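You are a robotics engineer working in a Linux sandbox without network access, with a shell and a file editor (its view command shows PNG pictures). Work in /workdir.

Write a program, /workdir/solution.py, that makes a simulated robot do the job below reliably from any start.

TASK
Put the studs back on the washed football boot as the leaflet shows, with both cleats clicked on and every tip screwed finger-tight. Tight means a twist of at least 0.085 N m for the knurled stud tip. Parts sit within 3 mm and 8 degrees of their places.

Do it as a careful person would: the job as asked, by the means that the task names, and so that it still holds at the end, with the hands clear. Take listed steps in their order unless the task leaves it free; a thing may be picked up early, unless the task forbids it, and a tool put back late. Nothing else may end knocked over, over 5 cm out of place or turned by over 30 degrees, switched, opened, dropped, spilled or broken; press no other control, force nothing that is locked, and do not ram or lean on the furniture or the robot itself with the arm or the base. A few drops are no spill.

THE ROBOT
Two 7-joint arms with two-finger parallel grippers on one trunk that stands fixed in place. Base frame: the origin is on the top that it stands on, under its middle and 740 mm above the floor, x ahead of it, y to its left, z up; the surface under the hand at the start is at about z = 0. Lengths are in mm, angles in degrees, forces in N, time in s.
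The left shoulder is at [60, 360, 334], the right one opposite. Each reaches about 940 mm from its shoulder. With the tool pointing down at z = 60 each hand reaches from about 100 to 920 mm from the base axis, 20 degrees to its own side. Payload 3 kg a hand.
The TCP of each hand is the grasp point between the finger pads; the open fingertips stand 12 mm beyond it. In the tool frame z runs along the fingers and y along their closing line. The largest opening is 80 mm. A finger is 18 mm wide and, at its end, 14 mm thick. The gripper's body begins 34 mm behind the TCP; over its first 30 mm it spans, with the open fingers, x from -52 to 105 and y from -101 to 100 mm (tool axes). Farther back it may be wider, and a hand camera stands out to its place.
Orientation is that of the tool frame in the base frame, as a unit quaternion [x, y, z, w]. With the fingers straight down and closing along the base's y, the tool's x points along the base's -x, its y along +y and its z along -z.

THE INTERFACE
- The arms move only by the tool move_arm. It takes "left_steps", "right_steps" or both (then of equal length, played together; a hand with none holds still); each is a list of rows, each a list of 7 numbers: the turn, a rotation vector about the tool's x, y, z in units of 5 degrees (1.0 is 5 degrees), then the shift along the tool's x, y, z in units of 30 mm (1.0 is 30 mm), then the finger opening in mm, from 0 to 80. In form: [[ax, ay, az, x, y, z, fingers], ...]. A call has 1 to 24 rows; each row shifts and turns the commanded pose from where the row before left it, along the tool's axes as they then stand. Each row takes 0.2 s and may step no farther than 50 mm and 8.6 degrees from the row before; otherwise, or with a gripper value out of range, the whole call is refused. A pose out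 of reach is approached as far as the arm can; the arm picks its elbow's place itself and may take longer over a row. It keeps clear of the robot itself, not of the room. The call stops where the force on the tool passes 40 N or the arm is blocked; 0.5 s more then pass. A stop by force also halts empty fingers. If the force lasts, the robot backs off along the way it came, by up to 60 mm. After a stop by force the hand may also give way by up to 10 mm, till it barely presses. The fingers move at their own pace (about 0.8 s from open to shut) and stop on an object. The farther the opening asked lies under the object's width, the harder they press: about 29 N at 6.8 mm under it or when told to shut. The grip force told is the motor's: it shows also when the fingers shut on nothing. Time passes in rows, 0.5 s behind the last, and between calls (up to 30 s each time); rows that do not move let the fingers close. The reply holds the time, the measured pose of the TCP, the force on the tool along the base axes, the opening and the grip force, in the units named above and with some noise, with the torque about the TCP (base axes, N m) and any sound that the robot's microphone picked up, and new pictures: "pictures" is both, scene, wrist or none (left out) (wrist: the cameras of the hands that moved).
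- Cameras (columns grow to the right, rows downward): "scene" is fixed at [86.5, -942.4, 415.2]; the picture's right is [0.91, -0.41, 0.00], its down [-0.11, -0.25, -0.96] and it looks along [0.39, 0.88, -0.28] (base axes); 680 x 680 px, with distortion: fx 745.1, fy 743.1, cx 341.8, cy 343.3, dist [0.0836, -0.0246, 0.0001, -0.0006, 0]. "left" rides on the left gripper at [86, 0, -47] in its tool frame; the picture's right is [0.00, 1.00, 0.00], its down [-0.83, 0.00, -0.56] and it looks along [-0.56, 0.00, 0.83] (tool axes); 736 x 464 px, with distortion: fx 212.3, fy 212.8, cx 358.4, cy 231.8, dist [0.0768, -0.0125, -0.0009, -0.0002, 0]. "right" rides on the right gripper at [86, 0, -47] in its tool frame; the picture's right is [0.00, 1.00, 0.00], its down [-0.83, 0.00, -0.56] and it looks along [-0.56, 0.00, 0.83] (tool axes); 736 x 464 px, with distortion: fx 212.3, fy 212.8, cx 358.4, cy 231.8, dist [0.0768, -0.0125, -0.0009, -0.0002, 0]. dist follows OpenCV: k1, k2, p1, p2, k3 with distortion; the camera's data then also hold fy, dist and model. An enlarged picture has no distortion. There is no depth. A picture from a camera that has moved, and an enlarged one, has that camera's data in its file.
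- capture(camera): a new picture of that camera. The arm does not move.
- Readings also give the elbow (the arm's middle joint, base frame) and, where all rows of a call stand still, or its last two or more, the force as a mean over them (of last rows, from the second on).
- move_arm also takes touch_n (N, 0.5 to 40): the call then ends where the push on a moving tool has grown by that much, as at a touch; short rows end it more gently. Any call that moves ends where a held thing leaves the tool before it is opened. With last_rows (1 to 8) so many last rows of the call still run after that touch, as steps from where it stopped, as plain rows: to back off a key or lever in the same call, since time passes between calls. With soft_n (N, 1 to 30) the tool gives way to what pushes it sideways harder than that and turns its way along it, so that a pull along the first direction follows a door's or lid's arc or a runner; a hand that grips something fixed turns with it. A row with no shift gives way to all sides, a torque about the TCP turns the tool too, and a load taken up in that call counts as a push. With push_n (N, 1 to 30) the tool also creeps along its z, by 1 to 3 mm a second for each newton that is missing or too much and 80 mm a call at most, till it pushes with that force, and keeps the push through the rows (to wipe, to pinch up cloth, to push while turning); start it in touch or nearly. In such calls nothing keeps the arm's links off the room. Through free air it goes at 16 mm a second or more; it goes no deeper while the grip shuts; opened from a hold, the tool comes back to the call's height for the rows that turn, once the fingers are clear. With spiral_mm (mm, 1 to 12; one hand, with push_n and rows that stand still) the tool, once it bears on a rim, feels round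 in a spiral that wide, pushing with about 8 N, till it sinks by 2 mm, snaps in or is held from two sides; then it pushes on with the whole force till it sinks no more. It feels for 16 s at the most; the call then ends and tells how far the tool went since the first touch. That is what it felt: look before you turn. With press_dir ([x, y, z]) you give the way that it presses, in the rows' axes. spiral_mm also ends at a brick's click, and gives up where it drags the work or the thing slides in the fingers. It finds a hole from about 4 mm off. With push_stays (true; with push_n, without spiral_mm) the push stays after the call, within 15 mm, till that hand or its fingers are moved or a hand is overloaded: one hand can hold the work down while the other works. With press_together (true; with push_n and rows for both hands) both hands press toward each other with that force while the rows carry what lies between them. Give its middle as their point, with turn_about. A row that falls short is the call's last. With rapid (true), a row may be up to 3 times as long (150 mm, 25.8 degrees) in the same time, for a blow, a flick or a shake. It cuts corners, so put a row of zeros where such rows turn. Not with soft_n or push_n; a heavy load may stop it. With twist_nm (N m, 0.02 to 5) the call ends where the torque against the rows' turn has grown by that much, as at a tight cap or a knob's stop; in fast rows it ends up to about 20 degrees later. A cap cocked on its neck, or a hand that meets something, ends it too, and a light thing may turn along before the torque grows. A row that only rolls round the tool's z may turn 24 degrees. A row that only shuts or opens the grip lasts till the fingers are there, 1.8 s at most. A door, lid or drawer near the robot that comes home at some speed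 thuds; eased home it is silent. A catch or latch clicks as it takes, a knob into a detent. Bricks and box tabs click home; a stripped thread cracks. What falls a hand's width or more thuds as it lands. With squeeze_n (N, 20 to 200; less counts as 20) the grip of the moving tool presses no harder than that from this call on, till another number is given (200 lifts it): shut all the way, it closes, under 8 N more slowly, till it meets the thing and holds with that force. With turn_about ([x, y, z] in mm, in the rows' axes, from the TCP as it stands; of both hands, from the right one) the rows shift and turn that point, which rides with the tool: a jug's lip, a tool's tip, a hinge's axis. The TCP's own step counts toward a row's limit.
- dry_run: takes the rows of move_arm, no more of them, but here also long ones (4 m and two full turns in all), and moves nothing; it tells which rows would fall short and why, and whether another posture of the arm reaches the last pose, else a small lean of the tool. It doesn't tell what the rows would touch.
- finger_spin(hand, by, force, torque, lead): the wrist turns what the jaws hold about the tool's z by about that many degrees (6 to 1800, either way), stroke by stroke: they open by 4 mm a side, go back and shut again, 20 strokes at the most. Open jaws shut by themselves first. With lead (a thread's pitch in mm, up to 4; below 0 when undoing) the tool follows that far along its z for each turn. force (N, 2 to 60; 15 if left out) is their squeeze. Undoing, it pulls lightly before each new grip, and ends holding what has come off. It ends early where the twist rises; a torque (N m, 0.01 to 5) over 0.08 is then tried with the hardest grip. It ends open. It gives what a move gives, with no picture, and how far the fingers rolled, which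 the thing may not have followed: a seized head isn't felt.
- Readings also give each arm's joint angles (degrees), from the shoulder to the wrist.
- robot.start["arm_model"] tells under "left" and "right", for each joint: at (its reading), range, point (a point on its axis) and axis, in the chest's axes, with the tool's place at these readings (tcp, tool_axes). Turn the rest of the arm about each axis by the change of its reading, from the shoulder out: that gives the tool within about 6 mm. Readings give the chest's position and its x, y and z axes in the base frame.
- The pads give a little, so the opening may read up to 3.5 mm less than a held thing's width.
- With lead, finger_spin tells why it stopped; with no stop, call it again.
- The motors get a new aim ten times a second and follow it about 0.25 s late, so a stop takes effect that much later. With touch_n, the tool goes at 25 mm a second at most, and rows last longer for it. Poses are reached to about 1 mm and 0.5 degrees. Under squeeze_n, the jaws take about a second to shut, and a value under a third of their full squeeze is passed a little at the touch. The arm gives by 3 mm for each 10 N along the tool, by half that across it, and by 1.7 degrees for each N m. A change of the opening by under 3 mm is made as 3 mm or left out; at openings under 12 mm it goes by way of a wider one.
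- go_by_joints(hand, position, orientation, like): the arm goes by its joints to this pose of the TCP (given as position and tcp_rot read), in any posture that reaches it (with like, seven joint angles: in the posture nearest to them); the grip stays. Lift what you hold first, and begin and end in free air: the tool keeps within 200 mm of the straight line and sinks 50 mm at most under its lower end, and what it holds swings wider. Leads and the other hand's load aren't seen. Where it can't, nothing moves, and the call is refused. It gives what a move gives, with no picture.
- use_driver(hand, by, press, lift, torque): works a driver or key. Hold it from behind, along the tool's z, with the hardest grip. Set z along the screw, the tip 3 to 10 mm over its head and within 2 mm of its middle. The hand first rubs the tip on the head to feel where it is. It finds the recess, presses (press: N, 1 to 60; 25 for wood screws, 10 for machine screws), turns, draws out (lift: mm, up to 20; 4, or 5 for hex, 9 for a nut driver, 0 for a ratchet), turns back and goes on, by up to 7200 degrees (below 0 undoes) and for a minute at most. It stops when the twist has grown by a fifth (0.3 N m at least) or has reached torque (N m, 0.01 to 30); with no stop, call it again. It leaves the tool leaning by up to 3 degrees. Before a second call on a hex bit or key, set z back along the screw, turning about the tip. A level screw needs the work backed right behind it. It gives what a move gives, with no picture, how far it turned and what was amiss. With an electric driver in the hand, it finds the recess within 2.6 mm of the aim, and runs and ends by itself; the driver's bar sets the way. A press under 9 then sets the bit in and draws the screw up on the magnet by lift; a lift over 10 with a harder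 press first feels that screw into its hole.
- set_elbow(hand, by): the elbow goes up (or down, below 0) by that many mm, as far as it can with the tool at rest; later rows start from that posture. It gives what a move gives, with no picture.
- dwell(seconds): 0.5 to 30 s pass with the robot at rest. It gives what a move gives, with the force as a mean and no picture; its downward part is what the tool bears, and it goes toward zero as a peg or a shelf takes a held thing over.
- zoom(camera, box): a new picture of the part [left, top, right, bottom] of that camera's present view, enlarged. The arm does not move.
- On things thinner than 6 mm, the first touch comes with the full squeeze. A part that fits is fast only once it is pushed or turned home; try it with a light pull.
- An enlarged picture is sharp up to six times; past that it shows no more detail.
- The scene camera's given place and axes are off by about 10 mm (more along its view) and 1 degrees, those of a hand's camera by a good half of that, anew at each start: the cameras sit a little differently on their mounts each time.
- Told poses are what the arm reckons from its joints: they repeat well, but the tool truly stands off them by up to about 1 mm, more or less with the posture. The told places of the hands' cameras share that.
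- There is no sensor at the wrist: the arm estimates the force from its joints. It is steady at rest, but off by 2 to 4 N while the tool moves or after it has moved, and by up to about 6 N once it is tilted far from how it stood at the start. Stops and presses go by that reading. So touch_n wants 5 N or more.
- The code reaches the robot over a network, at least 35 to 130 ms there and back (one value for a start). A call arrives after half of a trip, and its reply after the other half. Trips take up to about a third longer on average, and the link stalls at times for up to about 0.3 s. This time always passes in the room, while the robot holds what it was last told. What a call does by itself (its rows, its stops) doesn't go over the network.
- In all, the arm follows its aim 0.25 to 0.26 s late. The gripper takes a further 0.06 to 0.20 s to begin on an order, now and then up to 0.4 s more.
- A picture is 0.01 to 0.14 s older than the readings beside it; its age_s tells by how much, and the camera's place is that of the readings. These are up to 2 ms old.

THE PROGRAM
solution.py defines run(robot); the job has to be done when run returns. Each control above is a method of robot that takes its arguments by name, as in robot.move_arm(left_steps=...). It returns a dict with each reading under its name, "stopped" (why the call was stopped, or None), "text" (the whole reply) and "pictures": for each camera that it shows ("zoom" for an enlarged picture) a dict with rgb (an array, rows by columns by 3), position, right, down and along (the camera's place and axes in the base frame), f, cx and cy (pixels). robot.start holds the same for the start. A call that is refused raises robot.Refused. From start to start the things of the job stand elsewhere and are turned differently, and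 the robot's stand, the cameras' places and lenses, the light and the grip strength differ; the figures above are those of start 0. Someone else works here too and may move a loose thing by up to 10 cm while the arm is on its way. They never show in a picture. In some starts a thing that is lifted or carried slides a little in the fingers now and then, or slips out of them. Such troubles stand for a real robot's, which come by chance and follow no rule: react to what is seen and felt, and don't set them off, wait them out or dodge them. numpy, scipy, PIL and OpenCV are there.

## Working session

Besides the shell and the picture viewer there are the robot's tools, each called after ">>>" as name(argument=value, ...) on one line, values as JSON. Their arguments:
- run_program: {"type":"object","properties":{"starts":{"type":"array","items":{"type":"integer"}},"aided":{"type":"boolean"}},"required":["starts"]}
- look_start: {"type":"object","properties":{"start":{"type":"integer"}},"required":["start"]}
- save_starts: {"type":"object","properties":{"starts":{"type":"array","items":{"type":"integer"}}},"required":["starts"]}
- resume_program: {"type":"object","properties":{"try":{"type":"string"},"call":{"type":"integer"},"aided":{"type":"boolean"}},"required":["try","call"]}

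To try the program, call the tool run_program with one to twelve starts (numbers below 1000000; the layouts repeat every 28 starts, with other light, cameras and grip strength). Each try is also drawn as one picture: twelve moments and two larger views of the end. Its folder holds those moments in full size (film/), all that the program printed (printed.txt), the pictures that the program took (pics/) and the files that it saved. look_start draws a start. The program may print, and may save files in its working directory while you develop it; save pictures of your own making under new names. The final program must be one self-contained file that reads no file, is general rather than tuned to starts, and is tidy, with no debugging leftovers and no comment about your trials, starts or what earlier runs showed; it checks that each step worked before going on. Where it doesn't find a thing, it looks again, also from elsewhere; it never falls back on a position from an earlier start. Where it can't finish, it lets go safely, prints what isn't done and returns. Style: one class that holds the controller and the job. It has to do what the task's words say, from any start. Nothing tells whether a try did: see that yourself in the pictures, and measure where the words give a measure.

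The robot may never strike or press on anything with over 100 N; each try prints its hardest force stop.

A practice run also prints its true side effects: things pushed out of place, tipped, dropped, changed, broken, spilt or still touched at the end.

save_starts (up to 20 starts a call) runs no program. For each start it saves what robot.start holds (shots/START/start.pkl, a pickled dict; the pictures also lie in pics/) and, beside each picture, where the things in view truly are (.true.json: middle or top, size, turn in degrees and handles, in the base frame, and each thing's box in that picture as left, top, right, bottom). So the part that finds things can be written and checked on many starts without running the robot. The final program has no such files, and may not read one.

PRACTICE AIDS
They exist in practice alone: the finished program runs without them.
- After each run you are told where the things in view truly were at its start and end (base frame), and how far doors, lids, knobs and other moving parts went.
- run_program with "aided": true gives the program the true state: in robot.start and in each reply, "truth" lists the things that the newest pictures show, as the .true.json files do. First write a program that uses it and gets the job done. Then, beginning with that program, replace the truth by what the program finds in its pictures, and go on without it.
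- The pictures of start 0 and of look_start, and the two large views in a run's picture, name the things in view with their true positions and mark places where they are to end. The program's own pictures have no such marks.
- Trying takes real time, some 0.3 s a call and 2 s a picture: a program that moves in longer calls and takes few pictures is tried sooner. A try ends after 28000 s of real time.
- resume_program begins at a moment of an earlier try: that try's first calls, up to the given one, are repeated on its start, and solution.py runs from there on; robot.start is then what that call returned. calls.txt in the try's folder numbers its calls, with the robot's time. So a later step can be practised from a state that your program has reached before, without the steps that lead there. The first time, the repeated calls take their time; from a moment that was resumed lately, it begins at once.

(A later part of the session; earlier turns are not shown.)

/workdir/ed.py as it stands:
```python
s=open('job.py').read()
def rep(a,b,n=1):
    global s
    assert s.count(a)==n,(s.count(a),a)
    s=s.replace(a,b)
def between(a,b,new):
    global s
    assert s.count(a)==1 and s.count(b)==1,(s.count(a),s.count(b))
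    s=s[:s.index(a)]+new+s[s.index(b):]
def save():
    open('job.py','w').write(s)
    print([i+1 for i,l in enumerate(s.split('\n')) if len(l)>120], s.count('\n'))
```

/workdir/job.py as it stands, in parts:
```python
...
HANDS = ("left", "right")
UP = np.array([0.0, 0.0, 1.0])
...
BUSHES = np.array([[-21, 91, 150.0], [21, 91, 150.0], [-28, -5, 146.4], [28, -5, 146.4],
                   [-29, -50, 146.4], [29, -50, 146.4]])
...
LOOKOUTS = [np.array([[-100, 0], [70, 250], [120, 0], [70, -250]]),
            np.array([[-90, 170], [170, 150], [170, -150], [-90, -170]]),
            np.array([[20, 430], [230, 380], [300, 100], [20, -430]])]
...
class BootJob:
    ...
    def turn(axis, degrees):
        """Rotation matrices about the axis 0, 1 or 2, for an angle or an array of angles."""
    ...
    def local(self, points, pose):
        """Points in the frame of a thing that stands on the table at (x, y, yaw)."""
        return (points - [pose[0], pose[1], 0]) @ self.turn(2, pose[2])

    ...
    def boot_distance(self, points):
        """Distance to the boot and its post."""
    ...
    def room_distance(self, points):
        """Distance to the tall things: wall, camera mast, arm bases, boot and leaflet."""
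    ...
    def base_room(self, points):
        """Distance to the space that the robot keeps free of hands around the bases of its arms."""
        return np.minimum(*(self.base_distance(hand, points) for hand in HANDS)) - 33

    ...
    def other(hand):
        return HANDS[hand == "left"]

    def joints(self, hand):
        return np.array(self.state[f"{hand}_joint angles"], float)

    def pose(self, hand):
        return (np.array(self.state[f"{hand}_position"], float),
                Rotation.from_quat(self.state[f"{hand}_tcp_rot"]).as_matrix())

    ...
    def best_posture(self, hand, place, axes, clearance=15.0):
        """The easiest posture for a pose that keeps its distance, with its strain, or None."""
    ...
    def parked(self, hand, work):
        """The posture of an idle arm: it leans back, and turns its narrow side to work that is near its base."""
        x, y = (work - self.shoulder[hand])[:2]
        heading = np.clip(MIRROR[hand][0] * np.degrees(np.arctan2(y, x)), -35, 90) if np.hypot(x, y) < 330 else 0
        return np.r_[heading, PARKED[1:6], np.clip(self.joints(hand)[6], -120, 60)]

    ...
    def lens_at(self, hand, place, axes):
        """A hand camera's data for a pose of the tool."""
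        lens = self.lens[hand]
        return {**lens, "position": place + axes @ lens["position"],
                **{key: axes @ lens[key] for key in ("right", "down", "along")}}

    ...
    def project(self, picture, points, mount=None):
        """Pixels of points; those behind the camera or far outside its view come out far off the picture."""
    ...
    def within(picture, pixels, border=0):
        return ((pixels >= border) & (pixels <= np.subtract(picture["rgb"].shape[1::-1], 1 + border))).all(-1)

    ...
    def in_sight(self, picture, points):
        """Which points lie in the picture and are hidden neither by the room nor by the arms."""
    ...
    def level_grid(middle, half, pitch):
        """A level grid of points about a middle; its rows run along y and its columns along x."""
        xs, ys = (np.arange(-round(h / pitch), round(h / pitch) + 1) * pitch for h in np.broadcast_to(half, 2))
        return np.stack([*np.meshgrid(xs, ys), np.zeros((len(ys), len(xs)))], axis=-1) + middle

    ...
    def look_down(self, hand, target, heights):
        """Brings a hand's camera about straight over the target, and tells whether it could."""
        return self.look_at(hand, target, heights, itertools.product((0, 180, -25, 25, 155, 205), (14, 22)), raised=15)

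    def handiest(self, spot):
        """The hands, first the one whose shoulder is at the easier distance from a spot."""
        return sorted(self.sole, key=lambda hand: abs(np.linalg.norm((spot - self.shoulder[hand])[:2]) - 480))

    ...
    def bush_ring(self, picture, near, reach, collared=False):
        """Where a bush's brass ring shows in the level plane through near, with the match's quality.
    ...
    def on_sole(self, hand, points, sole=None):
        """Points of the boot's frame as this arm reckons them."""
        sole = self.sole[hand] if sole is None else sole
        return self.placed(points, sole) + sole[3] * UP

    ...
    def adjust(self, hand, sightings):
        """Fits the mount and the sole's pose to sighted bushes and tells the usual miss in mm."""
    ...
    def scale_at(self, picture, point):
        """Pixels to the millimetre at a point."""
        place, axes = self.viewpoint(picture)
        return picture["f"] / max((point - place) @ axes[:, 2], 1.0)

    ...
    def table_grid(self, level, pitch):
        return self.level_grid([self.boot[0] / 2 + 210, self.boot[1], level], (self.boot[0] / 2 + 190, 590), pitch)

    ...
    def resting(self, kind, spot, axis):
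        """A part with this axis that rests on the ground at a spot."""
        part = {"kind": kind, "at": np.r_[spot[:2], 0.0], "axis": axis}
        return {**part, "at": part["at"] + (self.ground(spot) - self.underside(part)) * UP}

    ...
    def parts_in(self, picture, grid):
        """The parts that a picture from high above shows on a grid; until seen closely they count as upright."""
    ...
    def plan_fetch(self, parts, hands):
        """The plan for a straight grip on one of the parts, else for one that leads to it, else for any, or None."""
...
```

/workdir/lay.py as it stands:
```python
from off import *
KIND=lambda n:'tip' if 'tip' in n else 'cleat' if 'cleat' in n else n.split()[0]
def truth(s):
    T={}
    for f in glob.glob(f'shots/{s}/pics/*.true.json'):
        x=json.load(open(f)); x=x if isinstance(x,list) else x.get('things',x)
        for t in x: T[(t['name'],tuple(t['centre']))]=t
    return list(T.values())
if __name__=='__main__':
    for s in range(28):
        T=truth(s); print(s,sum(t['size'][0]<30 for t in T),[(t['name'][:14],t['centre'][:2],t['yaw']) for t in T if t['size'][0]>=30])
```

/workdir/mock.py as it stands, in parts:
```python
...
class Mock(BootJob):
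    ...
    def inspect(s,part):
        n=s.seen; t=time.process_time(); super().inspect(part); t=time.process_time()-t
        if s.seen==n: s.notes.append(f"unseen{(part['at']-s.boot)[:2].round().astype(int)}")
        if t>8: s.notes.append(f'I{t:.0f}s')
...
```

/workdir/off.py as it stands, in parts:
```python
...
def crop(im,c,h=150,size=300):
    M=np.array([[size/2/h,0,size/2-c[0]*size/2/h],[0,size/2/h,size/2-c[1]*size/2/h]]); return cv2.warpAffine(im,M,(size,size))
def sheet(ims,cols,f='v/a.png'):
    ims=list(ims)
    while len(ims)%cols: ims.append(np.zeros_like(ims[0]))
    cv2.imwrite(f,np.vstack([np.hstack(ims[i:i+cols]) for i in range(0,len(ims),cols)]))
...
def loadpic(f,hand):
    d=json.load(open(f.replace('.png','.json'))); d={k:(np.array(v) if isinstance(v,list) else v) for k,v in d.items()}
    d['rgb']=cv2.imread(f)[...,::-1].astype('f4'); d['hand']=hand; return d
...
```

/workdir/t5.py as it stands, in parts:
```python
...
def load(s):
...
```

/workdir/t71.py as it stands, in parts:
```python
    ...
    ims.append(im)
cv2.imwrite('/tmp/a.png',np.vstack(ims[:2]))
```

```bash
cd /workdir && grep -h RES runs/051_start*/log.txt | sed 's/^[0-9]* *RES//' | sort | cut -c1-130
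```

```text
 A l off[ 0.   1.8 -0. ] touch -0.6 rolled -0.0 F4.3 w12.9 ex1.5
 A l off[ 0.1 -1.8 -0. ] touch -0.5 rolled -0.5 F5.2 w12.8 ex1.1
 A l off[ 1.1  1.4 -0. ] touch 0.3 rolled 2.0 F1.4 w12.7 ex0.8
 A l off[ 1.1 -1.4 -0. ] touch 1.7 rolled 2.2 F0.9 w12.7 ex0.4
 A l off[ 1.2  1.3 -0. ] touch -0.9 rolled -0.3 F3.2 w12.7 ex1.3
 A l off[ 1.5  1.  -0. ] touch -0.3 rolled -0.2 F4.4 w12.8 ex1.0
 A l off[ 1.5  1.  -0. ] touch 1.9 rolled 2.8 F4.7 w12.8 ex1.0
 A l off[ 1.7  0.5 -0. ] touch 0.4 rolled 3.3 F-3.1 w12.5 ex0.7
 A l off[ 1.7 -0.6 -0. ] touch 0.5 rolled 0.9 F3.2 w12.7 ex0.7
 A l off[ 1.8  0.1 -0. ] touch -0.1 rolled 1.2 F7.1 w12.4 ex1.2
 A l off[-0.1 -1.8  0. ] touch -0.4 rolled 0.4 F2.5 w12.7 ex1.2
 A l off[-0.5  1.7  0. ] touch 0.3 rolled 2.1 F2.3 w12.8 ex1.3
 A l off[-0.9  1.6  0. ] touch 0.1 rolled 1.2 F2.4 w12.7 ex1.0
 A l off[-1.   1.5  0. ] touch 0.2 rolled 0.4 F2.8 w12.7 ex1.3
 A l off[-1.1 -1.4  0. ] touch -2.3 rolled -1.6 F3.2 w12.4 ex1.0
 A l off[-1.4 -1.2  0. ] touch -0.3 rolled 0.6 F3.9 w12.7 ex0.8
 A l off[-1.5 -1.   0. ] touch -2.5 rolled -1.6 F3.4 w12.0 ex2.1
 A l off[-1.7 -0.6  0. ] touch 0.6 rolled 2.1 F5.8 w12.6 ex1.1
 A l off[-1.8 -0.3  0. ] touch 0.7 rolled 2.4 F-0.9 w12.9 ex1.2
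 A r off[ 0.3  1.8 -0. ] touch -0.1 rolled 0.1 F4.6 w12.6 ex0.2
 A r off[ 1.7 -0.5 -0. ] touch 0.4 rolled 1.2 F6.1 w12.8 ex1.1
 A r off[-1.  -1.5  0. ] touch -0.3 rolled 0.9 F6.4 w12.6 ex1.1
 A r off[-1.4  1.1  0. ] touch -0.2 rolled 2.4 F-2.4 w12.9 ex1.1
 B l off[ 0.  -1.8 -0. ] touch 0.2 rolled 1.7 F-2.0 w12.7 ex0.5
 B l off[ 0.3 -1.8 -0. ] touch -0.1 seek 1.2 1.5 rolled 2.1 F4.0 w12.4 ex0.8
 B l off[ 0.6  1.7 -0. ] touch -0.4 seek 0.7 1.3 rolled 2.0 F6.2 w12.7 ex1.2
 B l off[ 1.1 -1.4 -0. ] touch 2.5 rolled 3.8 F4.4 w12.8 ex0.2
 B l off[ 1.2 -1.4 -0. ] touch 1.6 rolled 2.3 F1.9 w12.8 ex0.8
 B l off[ 1.3 -1.3 -0. ] touch 0.4 rolled 0.9 F6.3 w12.6 ex1.0
 B l off[ 1.5 -1.  -0. ] touch -0.7 seek 0.3 1.0 rolled 2.2 F3.8 w12.8 ex1.6
 B l off[ 1.6 -0.8 -0. ] touch -0.2 seek 0.6 0.9 rolled 1.6 F4.3 w12.7 ex0.9
 B l off[-0.1 -1.8  0. ] the tip has shifted in the fingers
 B l off[-0.4  1.7  0. ] touch 0.3 rolled 1.2 F2.1 w12.3 ex1.2
 B l off[-0.4 -1.8  0. ] touch -0.2 seek 0.1 0.1 rolled 0.5 F4.7 w12.7 ex0.8
 B l off[-0.5  1.7  0. ] touch 0.2 rolled 0.8 F4.1 w12.8 ex1.2
 B l off[-0.8  1.6  0. ] touch 1.0 rolled 1.7 F1.8 w12.7 ex0.5
 B l off[-0.8 -1.6  0. ] touch 1.2 rolled 2.0 F2.3 w12.7 ex1.0
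 B l off[-1.2  1.4  0. ] touch -2.4 seek -2.2 -2.3 rolled -1.1 F4.6 w12.5 ex2.1
 B l off[-1.5  1.   0. ] touch -0.8 seek 0.6 0.6 rolled 1.1 F5.0 w12.6 ex1.1
 B l off[-1.6 -0.8  0. ] touch -0.9 seek 0.0 0.1 rolled 1.2 F5.2 w12.9 ex2.1
 B l off[-1.6 -0.8  0. ] touch 0.3 rolled 1.5 F4.5 w12.9 ex1.1
 B l off[-1.7 -0.5  0. ] touch -0.6 seek -0.5 -0.4 rolled 1.4 F-1.2 w12.7 FELL2
 B l off[-1.8  0.2  0. ] touch -1.5 seek -1.1 -1.1 rolled -0.3 F4.9 w12.4 ex0.7
 B l off[-1.8  0.3  0. ] touch -1.6 seek -1.4 -1.5 rolled 0.2 F2.3 w12.7 ex1.5
 B r off[ 0.3  1.8 -0. ] touch 0.8 rolled 2.3 F-0.4 w12.9 ex0.7
 B r off[ 0.4 -1.7 -0. ] touch -0.1 seek 0.3 0.3 rolled 0.8 F3.5 w12.7 ex1.3
 B r off[ 1.4  1.1 -0. ] touch -0.7 seek -0.9 -0.9 rolled 0.8 F2.9 w12.2 ex1.6
 B r off[ 1.7 -0.4 -0. ] touch 0.5 rolled 1.1 F4.6 w12.5 ex1.1
 B r off[-1.3  1.3  0. ] touch 0.3 rolled 1.1 F2.8 w12.6 ex1.2
 C l off[ 0.2  1.8 -0. ] touch -1.4 seek -1.1 -1.2 rolled -0.9 F-0.5 w12.4 ex1.1
 C l off[ 0.5  1.7 -0. ] touch -1.4 seek -0.6 -0.6 rolled -0.1 F3.1 w12.4 ex1.0
 C l off[ 0.5 -1.7 -0. ] touch 1.1 rolled 1.7 F2.9 w12.8 ex0.0
 C l off[ 0.8 -1.6 -0. ] touch -0.0 seek 0.9 1.0 rolled 2.0 F4.1 w12.9 ex1.4
 C l off[ 0.9  1.5 -0. ] touch -1.5 seek -1.4 -1.3 rolled -0.7 F5.4 w12.7 FELL1
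 C l off[ 0.9  1.6 -0. ] touch -0.1 seek 0.2 0.2 rolled 0.8 F2.8 w12.7 ex1.0
 C l off[ 1.1 -1.4 -0. ] touch 1.5 rolled 2.1 F3.8 w12.9 ex1.3
 C l off[ 1.2  1.3 -0. ] touch 0.4 rolled 1.0 F6.3 w12.6 ex0.9
 C l off[ 1.2 -1.3 -0. ] touch -1.1 seek -0.7 -0.7 rolled 0.1 F1.6 w12.8 ex1.6
 C l off[ 1.3  1.2 -0. ] touch -1.1 seek -0.7 -0.8 rolled -0.3 F7.9 w12.4 ex0.8
 C l off[ 1.4  1.1 -0. ] touch 1.1 rolled 1.5 F0.2 w12.7 ex0.4
 C l off[ 1.7  0.5 -0. ] touch 2.8 rolled 3.7 F2.7 w12.9 ex1.2
 C l off[ 1.8  0.2 -0. ] touch -0.3 seek 0.7 0.7 rolled 1.3 F3.9 w12.7 ex1.2
 C l off[ 1.8  0.3 -0. ] touch -0.2 seek 1.2 1.3 rolled 3.2 F1.1 w12.7 ex0.6
 C l off[-0.  -1.8  0. ] touch -0.4 seek 0.6 0.6 rolled 1.6 F3.6 w12.8 ex0.8
 C l off[-1.2  1.3  0. ] touch -0.6 seek -0.2 0.2 rolled 1.9 F1.3 w12.8 ex1.0
 C l off[-1.5 -1.1  0. ] the tip has shifted in the fingers
 C l off[-1.6 -0.8  0. ] touch -3.0 seek -2.0 -2.0 rolled -1.3 F3.7 w12.5 ex1.5
 C r off[ 1.5  1.1 -0. ] touch 0.6 rolled 1.0 F4.1 w12.9 ex1.0
 C r off[ 1.5 -1.  -0. ] touch -0.9 seek 0.2 0.2 rolled 0.8 F3.0 w12.4 ex1.6
 C r off[-1.1  1.4  0. ] touch -0.3 seek -0.2 -0.1 rolled 0.7 F2.9 w12.5 ex1.1
 C r off[-1.5 -1.   0. ] touch -0.4 seek 0.6 0.5 rolled 1.0 F5.4 w12.7 ex1.2
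 C r off[-1.7  0.6  0. ] touch -1.3 seek -0.8 -0.8 rolled -0.2 F4.9 w12.6 ex1.2
 C r off[-1.8  0.   0. ] touch -0.5 seek 1.0 1.0 rolled 1.4 F3.7 w12.8 ex1.6
```

```bash
cd /workdir && ls runs/056_start234/film; cat t97.py; cat mock.py | head -120
```

```text
00_0s.png
01_77s.png
02_271s.png
03_550s.png
04_944s.png
05_1446s.png
06_2016s.png
07_3086s.png
08_3607s.png
09_4220s.png
10_5188s.png
11_6036s.png
from mock import *
j=Mock(3)
for k,s in STEPS[:9]: j.done[tuple(s)]=k
j.loose=[{**j.resting('tip',np.array([450.,y,0]),UP),'merit':2.,'evidence':1+abs(y-150)/1000} for y in (50,100,150,200,250)]
j.look_around=lambda: iter([])
p=j.choose('white',HANDS); print(p['part'],j.begun)
j.loose.pop()
try: j.choose('white',HANDS)
except Trouble as t: print(t)
import cProfile,pstats
j=Mock(2); j.loose=[{**p,'merit':2.} for p in j.world]
cProfile.run("j.choose('cleat',HANDS)",'/tmp/prof'); pstats.Stats('/tmp/prof').sort_stats('tottime').print_stats(8)
import sys,os
os.environ['OMP_NUM_THREADS']=os.environ['OPENBLAS_NUM_THREADS']='1'
from off import *
from lay import KIND
DB=L('db.pkl')
class Mock(BootJob):
    def __init__(s,n,verbose=False):
        r=R(); r.start=L(f'shots/{n}/start.pkl'); super().__init__(r); d=DB[n]; s.verbose=verbose
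        s.state=dict(r.start); s.boot=d['boot'].copy(); s.leaflet=d['leaflet']; s.boards=dict(d['boards']); s.sole={h:np.r_[s.boot,0] for h in HANDS}
        s.world=[]; s.notes=[]; s.picks=0; s.nlegs=0
        for t in d['parts']:
            tilt=min((0,51,90,135,180),key=lambda a:abs(a-t['tilt'])); h=HEAD.get((n,tilt),t['yaw'])
            p=s.resting(KIND(t['name']),np.array(t['centre']),s.turn(2,h)@s.turn(1,tilt)@UP)
            s.world.append({**p,'merit':1.5})
        s.grip=dict.fromkeys(HANDS); s.seen=0
        for h in HANDS: s.setq(h,PARKED.copy())
    def setq(s,h,q):
        _,_,tcp,axes=s.links(h,q); s.state.update({f'{h}_joint angles':q.copy(),f'{h}_position':tcp[0],f'{h}_tcp_rot':Rotation.from_matrix(axes[6][0]).as_quat()})
    def get_bearings(s,h): pass
    def survey(s,spots):
        s.nsurvey=getattr(s,'nsurvey',0)+1
        if s.nsurvey>6: raise RuntimeError('NOPLAN many surveys '+' '.join(f"{p['kind'][0]}{(p['at']-s.boot)[:2].round()}/{s.tilt_of(p)}" for p in s.loose))
        for spot in spots:
            if not any(s.look_down(h,np.r_[spot[:2],0],(400,440)) for h in s.handiest(np.r_[spot[:2],0])): s.notes.append('nolook')
        new=[{**s.resting(p['kind'],p['at'],UP),'merit':1.5} for p in s.world if s.boot_distance(p['at'][None]+110*UP)[0]>0 and all(np.linalg.norm(p['at']-k['at'])>12 for k in s.loose)]
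        s.loose+=new
        for part in sorted(new,key=lambda p:p['at'][1]):
            if s.ground(part['at'])!=PINS[0,2]: s.inspect(part)
    def inspect(s,part):
        n=s.seen; t=time.process_time(); super().inspect(part); t=time.process_time()-t
        if s.seen==n: s.notes.append(f"unseen{(part['at']-s.boot)[:2].round().astype(int)}")
        if t>8: s.notes.append(f'I{t:.0f}s')
    def call(s,control,**kw):
        s.state['stopped']=None; s.state['text']=''
        if control=='go_by_joints': s.setq(kw['hand'],np.array(kw['like'])); s.nlegs+=1
        elif control=='finger_spin': s.state['stopped']='rose to the torque'
        elif control=='move_arm':
            h=[h for h in HANDS if f'{h}_steps' in kw][0]; p,a=s.pose(h); poses=[]
            for row in kw[f'{h}_steps']:
                p=p+a@row[3:6]*30; a=a@Rotation.from_rotvec(np.array(row[:3])*5,degrees=True).as_matrix(); poses.append((p,a))
            if all(not any(r[:2]) and not any(r[3:5]) and r[2] for r in kw[f'{h}_steps']):
                q=s.joints(h); q[6]+=MIRROR[h][6]*5*sum(r[2] for r in kw[f'{h}_steps']); s.setq(h,q)
            else:
                c=s.follow(h,s.joints(h),poses)
                if len(c)<=len(poses):
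                    o=s.postures(h,p,a,0)
                    if not len(o): raise RuntimeError('unreachable')
                    q=o[np.linalg.norm(o-s.joints(h),axis=1).argmin()]
                    if abs(q-s.joints(h)).max()>45: s.notes.append(f'jump{abs(q-s.joints(h)).max():.0f}')
                    s.setq(h,q)
                else: s.setq(h,c[-1])
            if row[6]==0 and s.grip[h] is None:
                near=[w for w in s.world if np.linalg.norm(w['at']-p)<20]
                if near: s.world=[w for w in s.world if w is not near[0]]; s.grip[h]=s.in_tool(near[0],p,a); s.picks+=1
            if row[6]>0 and s.grip[h] is not None:
                w=s.in_room(s.grip[h],p,a); s.grip[h]=None
                if w['at'][2]<100:
                    rests=min(SHAPES[w['kind']]['tilts'],key=lambda t:abs(t-s.tilt_of(w)))
                    s.world.append(s.resting(w['kind'],w['at'],s.turn(2,np.degrees(np.arctan2(*w['axis'][1::-1])))@s.turn(1,rests)@UP))
            s.state[f'{h}_width']=row[6] or (SHAPES[s.grip[h]['kind']]['width'] if s.grip[h] else 12.6)
        return s.state
    def examine(s,h,part):
        s.loose=[k for k in s.loose if k is not part]; s.seen+=1
        w=[w for w in s.world if np.linalg.norm(w['at']-part['at'])<12]
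        if w: s.loose=[k for k in s.loose if np.linalg.norm(k['at']-w[0]['at'])>11]+[{**w[0],'merit':2.}]; return s.loose[-1]
    def check_grip(s,h): s.held[h]={**s.grip[h],'fit':.6}; return s.held[h]
    def sight_seat(s,h,seat): return s.on_sole(h,seat)
    def wriggle(s,*a): pass
    def make_good(s,*a): return False
    def press(s,*a): s.snapped=True
    def excess(s,*a): return 0
    def pick(s,plan):
        p=plan['part']
        if plan['grip'][1:].any(): s.notes.append(f"{p['kind'][0]}{(p['at']-s.boot)[:2].round().astype(int)}{'/%d'%s.tilt_of(p) if s.tilt_of(p) else ''}:{plan['hand'][0]}{plan['grip'][1]:.0f}{'b%d'%plan['grip'][2] if plan['grip'][2] else ''}{'c%.0f'%plan['cost'] if plan['cost']>ROOMY else ''}")
        return super().pick(plan)
    def route(s,h,goal):
        t=time.process_time(); r=super().route(h,goal); t=time.process_time()-t
        if t>3 or len(r)>3: s.notes.append(f'R{len(r)}/{t:.0f}s')
        return r
    def screw_in(s,h,seat):
        if s.inside[h]['stroke']<200: s.notes.append(f"stroke{s.inside[h]['stroke']}")
        return super().screw_in(h,seat)
HEAD={(8,90):-172,(20,90):-87,(24,90):176,(11,90):102,(5,90):173,(26,90):77,(20,135):65}
def test(n):
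    j=Mock(n); t=time.process_time(); bad=[]
    import signal,traceback
    def alarm(sig,fr): raise RuntimeError('NOPLAN TIMEOUT '+'>'.join(f.name for f in traceback.extract_stack(fr) if f.filename.endswith('job.py')))
    signal.signal(signal.SIGALRM,alarm); signal.alarm(int(os.environ.get('LIM',150)))
    j.persist(j.take_stock); j.notes.append(f'stock{time.process_time()-t:.0f}s/{j.nlegs}legs/{len(j.loose)}')
    while j.pending():
        kind,seat=j.pending()[0]
        try: j.persist(j.next_step)
        except Exception as e:
            j.done[tuple(seat)]=kind
            bad.append(f'{kind}{seat[:2]}: {e}')
            if 'NOPLAN' in str(e) and kind=='tip': break
            for h in HANDS: j.held[h]=j.grip[h]=j.inside[h]=None; j.setq(h,PARKED)
    signal.alarm(0)
    return f"{n} cpu{time.process_time()-t:.0f} picks{j.picks} "+' '.join(j.notes)+(' BAD '+' | '.join(bad) if bad else '')
if __name__=='__main__':
    from multiprocessing import Pool
    with Pool(2) as p:
        for r in p.imap_unordered(test,[int(a) for a in sys.argv[1:]] or range(28)): print(r,flush=True)
```

View /workdir/runs/056_start234/film.png

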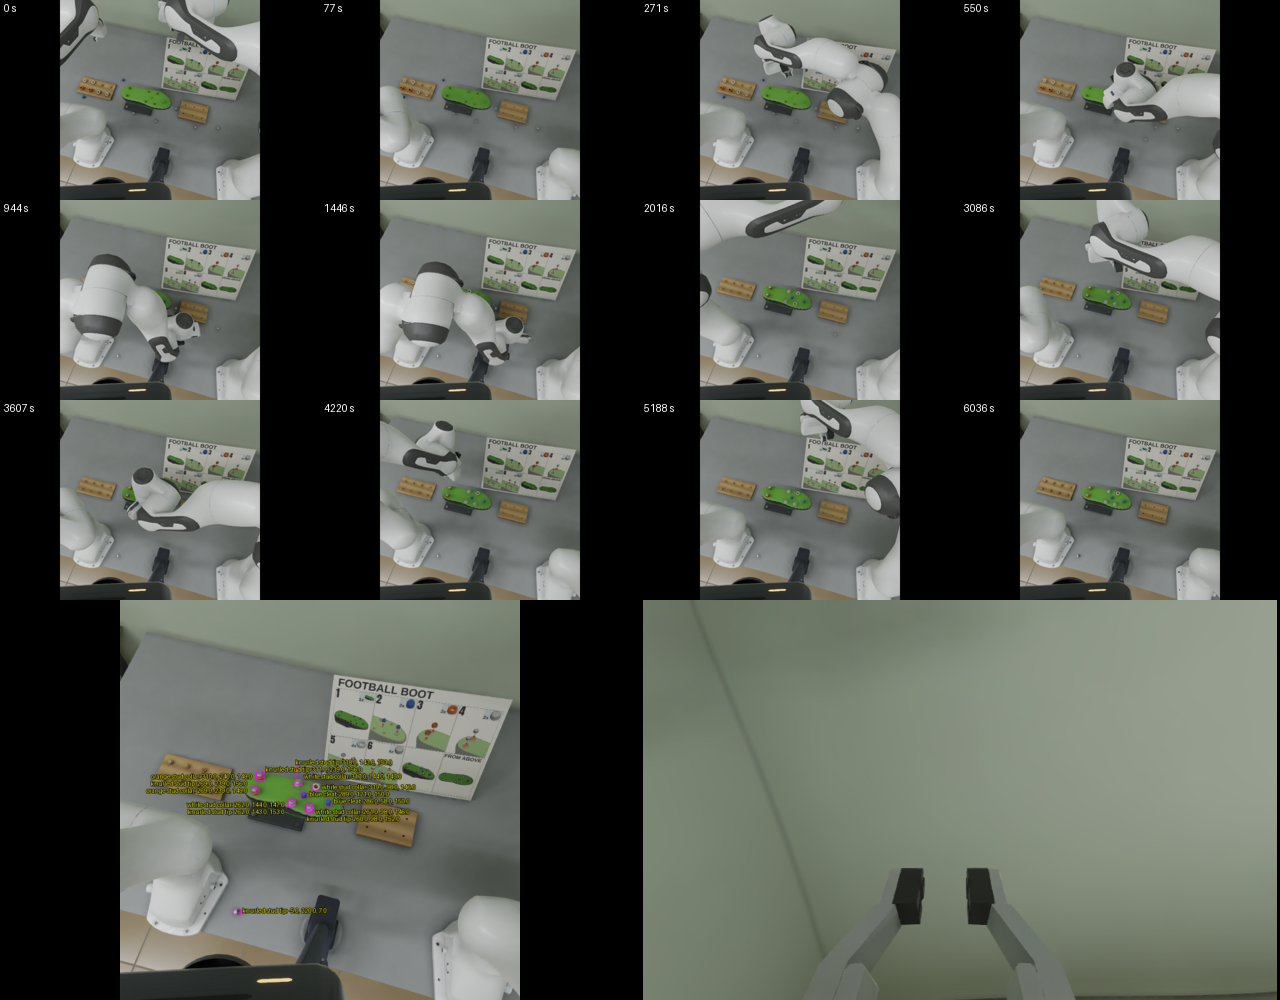

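```bash
cd /workdir && cat > t102.py <<'E'
from mock import *
def test(a):
    n,x,y,h=a
    j=Mock(n); j.loose=[]; t=time.process_time()
    p={**j.resting('tip',np.array([x,y,0.]),j.turn(2,h)@j.turn(1,90)@UP),'merit':2.}; j.loose=[p]; j.world=[p]
    j.inspect(p); seen=j.seen; p=j.loose[0]
    plan=j.plan_fetch([p],HANDS)
    return f"{a} seen{seen} {plan and (plan['hand'],plan['grip'].round(),round(plan['cost'],1))} {time.process_time()-t:.0f}s"
if __name__=='__main__':
    from multiprocessing import Pool
    with Pool(2) as p:
        for r in p.imap(test,[(10,-5,220,0),(10,-5,220,90),(10,-20,140,45),(10,40,180,90),(3,-10,-170,135),(3,60,-120,0)]): print(r,flush=True)
E
timeout 560 python3 t102.py
```

```text
(10, -5, 220, 0) seen1 ('right', array([90., -7.,  0., -6.,  9.]), np.float64(3.7)) 35s
(10, -5, 220, 90) seen1 ('right', array([ 90., -11.,  -1.,  -6.,  10.]), np.float64(4.9)) 24s
(10, -20, 140, 45) seen1 ('right', array([ 60.,  20., -11.,  -6.,  10.]), np.float64(0.7)) 28s
(10, 40, 180, 90) seen1 ('right', array([90.,  0.,  0.,  0.,  9.]), np.float64(1.8)) 18s
(3, -10, -170, 135) seen1 ('left', array([302.,   2.,  10.,  -5.,   8.]), np.float64(2.4)) 26s
(3, 60, -120, 0) seen1 ('left', array([165., -28.,  -6.,   2.,   8.]), np.float64(0.8)) 12s
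```

```bash
cd /workdir && cp job.py v/job_ctx15a.py && python3 - <<'E'
exec(open('ed.py').read())
rep("return self.level_grid([self.boot[0] / 2 + 210, self.boot[1], level], (self.boot[0] / 2 + 190, 590), pitch)",
    "return self.level_grid([self.boot[0] / 2 + 200, self.boot[1], level], (self.boot[0] / 2 + 250, 630), pitch)")
save()
E
cat > t103.py <<'E'
from mock import *
def test(n):
    j=Mock(n); j.loose=[]
    grid=j.table_grid(7,8); cover=np.zeros(grid.shape[:2]+(3,),np.uint8); miss=[]
    for k,L_ in list(enumerate(LOOKOUTS))[::-1]:
        for spot in j.boot[:2]+L_:
            spot=np.r_[spot,0]
            h=next((h for h in j.handiest(spot) if j.look_down(h,spot,(400,440))),None)
            if h is None: miss.append(spot); continue
            pic={**j.lens_at(h,*j.pose(h)),'opening':21.,'arms':{g:j.joints(g) for g in HANDS}}
            px=j.project(pic,grid)
            ok=j.in_sight(pic,grid)&(px[...,0]>127)&(px[...,0]<599)&(px[...,1]>30)&(px[...,1]<316)
            cover[ok]=[(255,255,255),(120,255,120),(255,160,80),(80,80,255)][k]
    cover[j.base_room(grid)<0]=(90,90,90); cover[j.room_distance(grid)<0]=(90,90,90); cover[j.boot_distance(grid+120*UP)<0]=(90,90,90)
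    im=np.zeros((105,162,3),np.uint8); c=cover.transpose(1,0,2)[::-1,::-1]; im[:]=(0,0,120); im[-len(c):,:c.shape[1]]=c
    im=cv2.resize(im,None,fx=2.5,fy=2.5,interpolation=cv2.INTER_NEAREST); cv2.putText(im,f'{n} {j.boot[:2].round()}',(5,15),0,.5,(0,255,255),1)
    return im,miss
if __name__=='__main__':
    from multiprocessing import Pool
    with Pool(2) as p: R_=p.map(test,[10,3,25,18,14,6,1,23,16])
    print([r[1] for r in R_]); sheet([r[0] for r in R_],3,'/tmp/a.png')
E
timeout 560 python3 t103.py
```

```text
[] 1914
[[], [], [], [], [], [], [], [], []]
```

View /tmp/a.png

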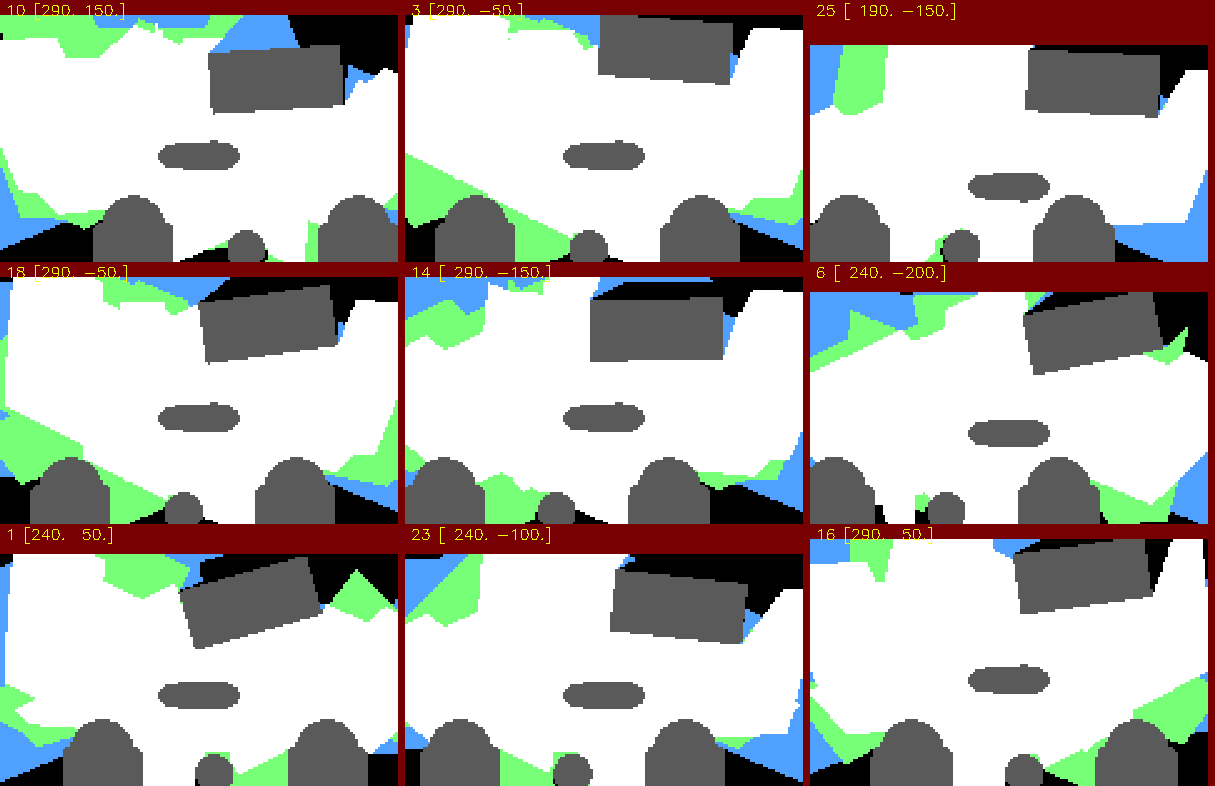

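```bash
cd /workdir && python3 - <<'E'
exec(open('ed.py').read())
rep("return self.level_grid([self.boot[0] / 2 + 200, self.boot[1], level], (self.boot[0] / 2 + 250, 630), pitch)",
    "return self.level_grid([self.boot[0] / 2 + 175, self.boot[1], level], (self.boot[0] / 2 + 225, 590), pitch)")
save()
E
cat > t104.py <<'E'
from mock import *
def bearings(j,D):
    """Calibrates both cameras from a run's saved pictures; tells the remaining picture numbers."""
    F=sorted((int(f.split('_')[0]),f) for f in os.listdir(D) if f.endswith('png') and not f.startswith('000'))
    caps=[i for i,(n,f) in enumerate(F[:40]) if 'zoom' not in f]
    for h in HANDS:
        i=[i for i in caps if h in F[i][1]][-1]
        t=np.median(loadpic(D+F[i][1],h)['rgb'][100:300,100:600].reshape(-1,3),axis=0); j.tint[h]=t/t.mean()
        j.sole[h]=np.r_[j.boot,0]; S=[]
        for v in range(5):
            for k,g in enumerate((BUSHES[:2],BUSHES[2:])):
                p=loadpic(D+F[i+1+2*v+k][1],h); p['rgb']/=j.tint[h]
                for bush in g:
                    r,q=j.bush_ring(p,j.on_sole(h,bush),14 if v<4 else 5)
                    if q>.55: S.append((p,bush,j.project(p,r),v))
            j.adjust(h,S)
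    return [f for n,f in F[i+11:]]
def tilesets(j,D,F):
    out=[]; i=0
    J=[json.load(open(D+f.replace('.png','.json'))) for f in F]
    while i+3<len(F):
        if J[i]['position'][2]>340 and all(np.allclose(J[i]['position'],J[i+k]['position'],atol=1) for k in range(4)) and abs(J[i]['f']-J[i+3]['f'])<1: out.append(F[i:i+4]); i+=4
        else: i+=1
    return out
def load4(j,D,fs):
    p=loadpic(D+fs[0],'left'); A=np.array([p['right'],p['down'],p['along']]).T
    l=j.lens['left']; axes=A@np.array([l['right'],l['down'],l['along']]); U,_,V=np.linalg.svd(axes); axes=U@V
    sight=axes@j.turn(1,15)@l['along']; spot=p['position']-sight*p['position'][2]/sight[2]
    place=p['position']-axes@l['position']
    for h in j.handiest(spot):
        b=j.best_posture(h,place,axes)
        if b: break
    P=[loadpic(D+f,h) for f in fs]
    for p in P: p['rgb']/=j.tint[h]; p['opening']=80.; p['arms']={h:b[0],j.other(h):j.parked(j.other(h),spot)} if b else {}
    return P
def test(s):
    j=Mock(s%28); D=f'runs/056_start{s}/pics/'; j.loose=[]
    T=tilesets(j,D,bearings(j,D)); out=[]
    for fs in (T[:4] if s!=234 else T[:4]+T[-12:-4]):
        for p in load4(j,D,fs):
            g=j.table_grid(12,.8); out+=[f"{fs[0][:4]}{q['kind'][0]}{q['at'][:2].round().astype(int)}{q['merit']:.2f}" for q in j.parts_in(p,g[:,:120]) if q['at'][0]<25]
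    return f"{s} {len(T)} "+' '.join(out)
if __name__=='__main__':
    from multiprocessing import Pool
    with Pool(2) as p:
        for r in p.imap(test,[234]+[s for s in range(224,247,2) if s!=234]): print(r,flush=True)
E
timeout 560 python3 t104.py
```

```text
[] 1914
234 0 
224 0 
226 0 
228 0 
230 0 
232 0 
236 0 
238 0 
240 0 
242 0 
244 0 
246 0 
```

```bash
cd /workdir && cat runs/056_start234/pics/06[789]_zoom.json runs/056_start234/pics/070_zoom.json; sed -i "s/ and abs(J\[i\]\['f'\]-J\[i+3\]\['f'\])<1//" t104.py; timeout 560 python3 t104.py
```

```text
{"position": [157.2, 134.1, 398.4], "right": [-0.4234, 0.9059, 0.0011], "down": [0.8497, 0.3968, 0.3473], "along": [0.3142, 0.148, -0.9378], "f": 658.2, "cx": 691.7, "cy": 606.7, "age_s": 0.023}{"position": [157.2, 134.1, 398.4], "right": [-0.4235, 0.9059, 0.0012], "down": [0.8497, 0.3968, 0.3473], "along": [0.3142, 0.1481, -0.9378], "f": 657.1, "cx": 18.0, "cy": 606.1, "age_s": 0.04}{"position": [157.2, 134.1, 398.4], "right": [-0.4234, 0.9059, 0.0012], "down": [0.8497, 0.3968, 0.3473], "along": [0.3142, 0.1481, -0.9378], "f": 631.3, "cx": 679.1, "cy": 196.4, "age_s": 0.043}{"position": [157.2, 134.1, 398.4], "right": [-0.4234, 0.9059, 0.0012], "down": [0.8497, 0.3968, 0.3473], "along": [0.3142, 0.1481, -0.9378], "f": 631.0, "cx": 31.3, "cy": 196.3, "age_s": 0.026}234 184 3589t[ -4 220]1.22 3664t[ -2 224]1.15
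224 4 
226 5 
228 4 
230 4 
232 7 
236 4 
238 4 
240 4 
242 137 
244 6 
246 4 
```

```bash
cd /workdir; for f in runs/04[2367]_start*/log.txt runs/053_start*/log.txt; do grep -H "slipped" $f | grep -E "(travel|leave|offer|wriggle|check_grip) RAISED" | sed 's/runs.//; s/.log.txt//; s/RAISED Trouble(.the//; s/slipped out of the fingers.)//' | cut -c1-80; done
```

```text
042_start63:133    travel  cleat  p[202.4  15.4 201.2] F[ 0.2  1.4 -1.2] w0.0 g2
042_start65:853    travel  white collar  p[460.6  86.1 237. ] F[-0.2 -1.1  2.9] 
042_start65:2167   travel  tip  p[388.3 -20.8 269.5] F[-1.2 -1.9  0.1] w0.0 g19.
042_start69:243   leave  orange collar  p[262.9 225.3  43.6] F[-1.3  0.4 -0.4] w
042_start81:518   travel  tip  p[383.4  -0.5 266.3] F[ 0.5 -0.9  0.5] w0.0 g23.0
043_start107:1048   travel  white collar  p[409.1 -33.4 118.4] F[ 0.   1.  -1.1]
043_start108:1539    travel  tip  p[514.8  -9.9  91.3] F[1.2 0.  0.5] w0.0 g28.1
043_start109:446    travel  cleat  p[357.2 104.1  62.9] F[-2.  -1.5  0.1] w0.0 g
043_start109:1043   travel  tip  p[366.2 -20.9 116.2] F[ 1.2 -1.4 -0.6] w0.0 g25
043_start109:2077   travel  tip  p[318.8 -98.7 247.1] F[ 0.1 -0.4  0.1] w0.0 g25
043_start109:2364   leave  tip  p[440.3   7.5  68.5] F[ 0.8 -0.1  0.3] w0.0 g24.
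043_start93:1171  leave  tip  p[319.4  45.2 217.7] F[ 1.4  0.3 -2.3] w0.0 g29.8 
046_start113:1557   travel  white collar  p[319.2 192.2 189.4] F[ 0.4  1.7 -2. ]
046_start113:1992    travel  tip  p[ 174.9 -234.3  173.2] F[-1.5 -2.2  0. ] w0.0
046_start122:815   travel  tip  p[178.8  56.  168.5] F[-0.5 -1.6 -0.1] w0.0 g32.
046_start122:1163   travel  tip  p[369.9  22.2 267.5] F[-0.2 -0.5  0.8] w0.0 g33
046_start122:1586   leave  tip  p[ 160.5 -131.3   69.5] F[-1.2 -0.3  3.4] w0.0 g
046_start130:250    travel  tip  p[506.8 -75.4 572.1] F[2.6 7.9 6.8] w0.0 g21.1 
047_start136:952   travel  white collar  p[350.1 -74.3 216.2] F[ 0.5  2.2 -1.8] 
047_start141:680   leave  orange collar  p[355.1 373.9  79.8] F[0.1 0.4 1.2] w0.
047_start141:799    travel  orange collar  p[573.5 311.1 251.3] F[ 2.2  1.6 -2.2
047_start141:1228   travel  white collar  p[385.3 167.1 160.5] F[ 4.6  1.3 -1.3]
047_start142:580   travel  tip  p[427.1  -1.6 175.4] F[1.  2.9 1.8] w0.0 g23.8 [
047_start142:1060   leave  white collar  p[385.2 223.8  78.9] F[-0.8  0.2 -0.2] 
047_start158:580   travel  tip  p[525.  106.4 244.5] F[ 0.1  1.1 -1.7] w0.0 g31.
047_start158:646   travel  tip  p[ 414.1 -212.2  165.3] F[0.1 0.3 1.1] w0.0 g31.
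047_start158:1374   leave  tip  p[423.6 -82.6 168.9] F[ 0.4 -0.8 -1.8] w0.0 g31.
053_start168:829   leave  white collar  p[279.3 247.5  79.9] F[-0.2  1.3 -2.1] w
053_start168:1016   travel  white collar  p[398.6  -5.2 174.9] F[ 0.  -0.5 -0.2]
053_start168:1138    travel  tip  p[428.6 144.5 174.6] F[ 1.  -0.2  1.4] w0.0 g3
053_start180:1236    travel  tip  p[366.9 -63.7 149. ] F[ 0.9 -0.2 -3.4] w0.0 g2
053_start180:1724    travel  tip  p[485.1 -36.4 240.3] F[-0.5  1.5  1.1] w0.0 g2
```

```bash
cd /workdir && cat > t105.py <<'E'
from t104 import *
s=242; j=Mock(s%28); D=f'runs/056_start{s}/pics/'; F=bearings(j,D); T=tilesets(j,D,F); print([t[0][:4] for t in T[:14]], j.leaflet, j.local(np.array([484.,-95,10]),j.leaflet))
ims=[];seen=[]
for f in F:
    d=json.load(open(D+f.replace('.png','.json')))
    own=j.local(np.array(d['position']),j.leaflet)
    if own[1]>330 and all(np.linalg.norm(own-o)>40 for o in seen):
        p=loadpic(D+f,'left'); px=j.project(p,np.array([484.,-95,10]))
        if j.within(p,px,20):
            seen.append(own); ims.append(crop(np.clip(p['rgb'][...,::-1]*1.4,0,255).astype('u1'),px,90*j.scale_at(p,np.array([484.,-95,10])),400)); print(f,own)
sheet(ims[:6],3,'/tmp/a.png')
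E
python3 t105.py
```

```text
['065_', '072_', '083_', '090_', '235_', '488_', '524_', '1059', '1065', '1074', '1080', '1173', '1183', '1191'] [ 489.03 -285.18    8.  ] [ 21.49 189.03  10.  ]
074_zoom.png [-90.78 518.26 398.4 ]
1067_zoom.png [-46.79 484.91 399.  ]
1175_zoom.png [-211.49  446.16  438.8 ]
1185_zoom.png [ 41.43 371.83 439.2 ]
1219_zoom.png [-65.59 678.81 439.  ]
1227_zoom.png [152.1  597.43 438.3 ]
```

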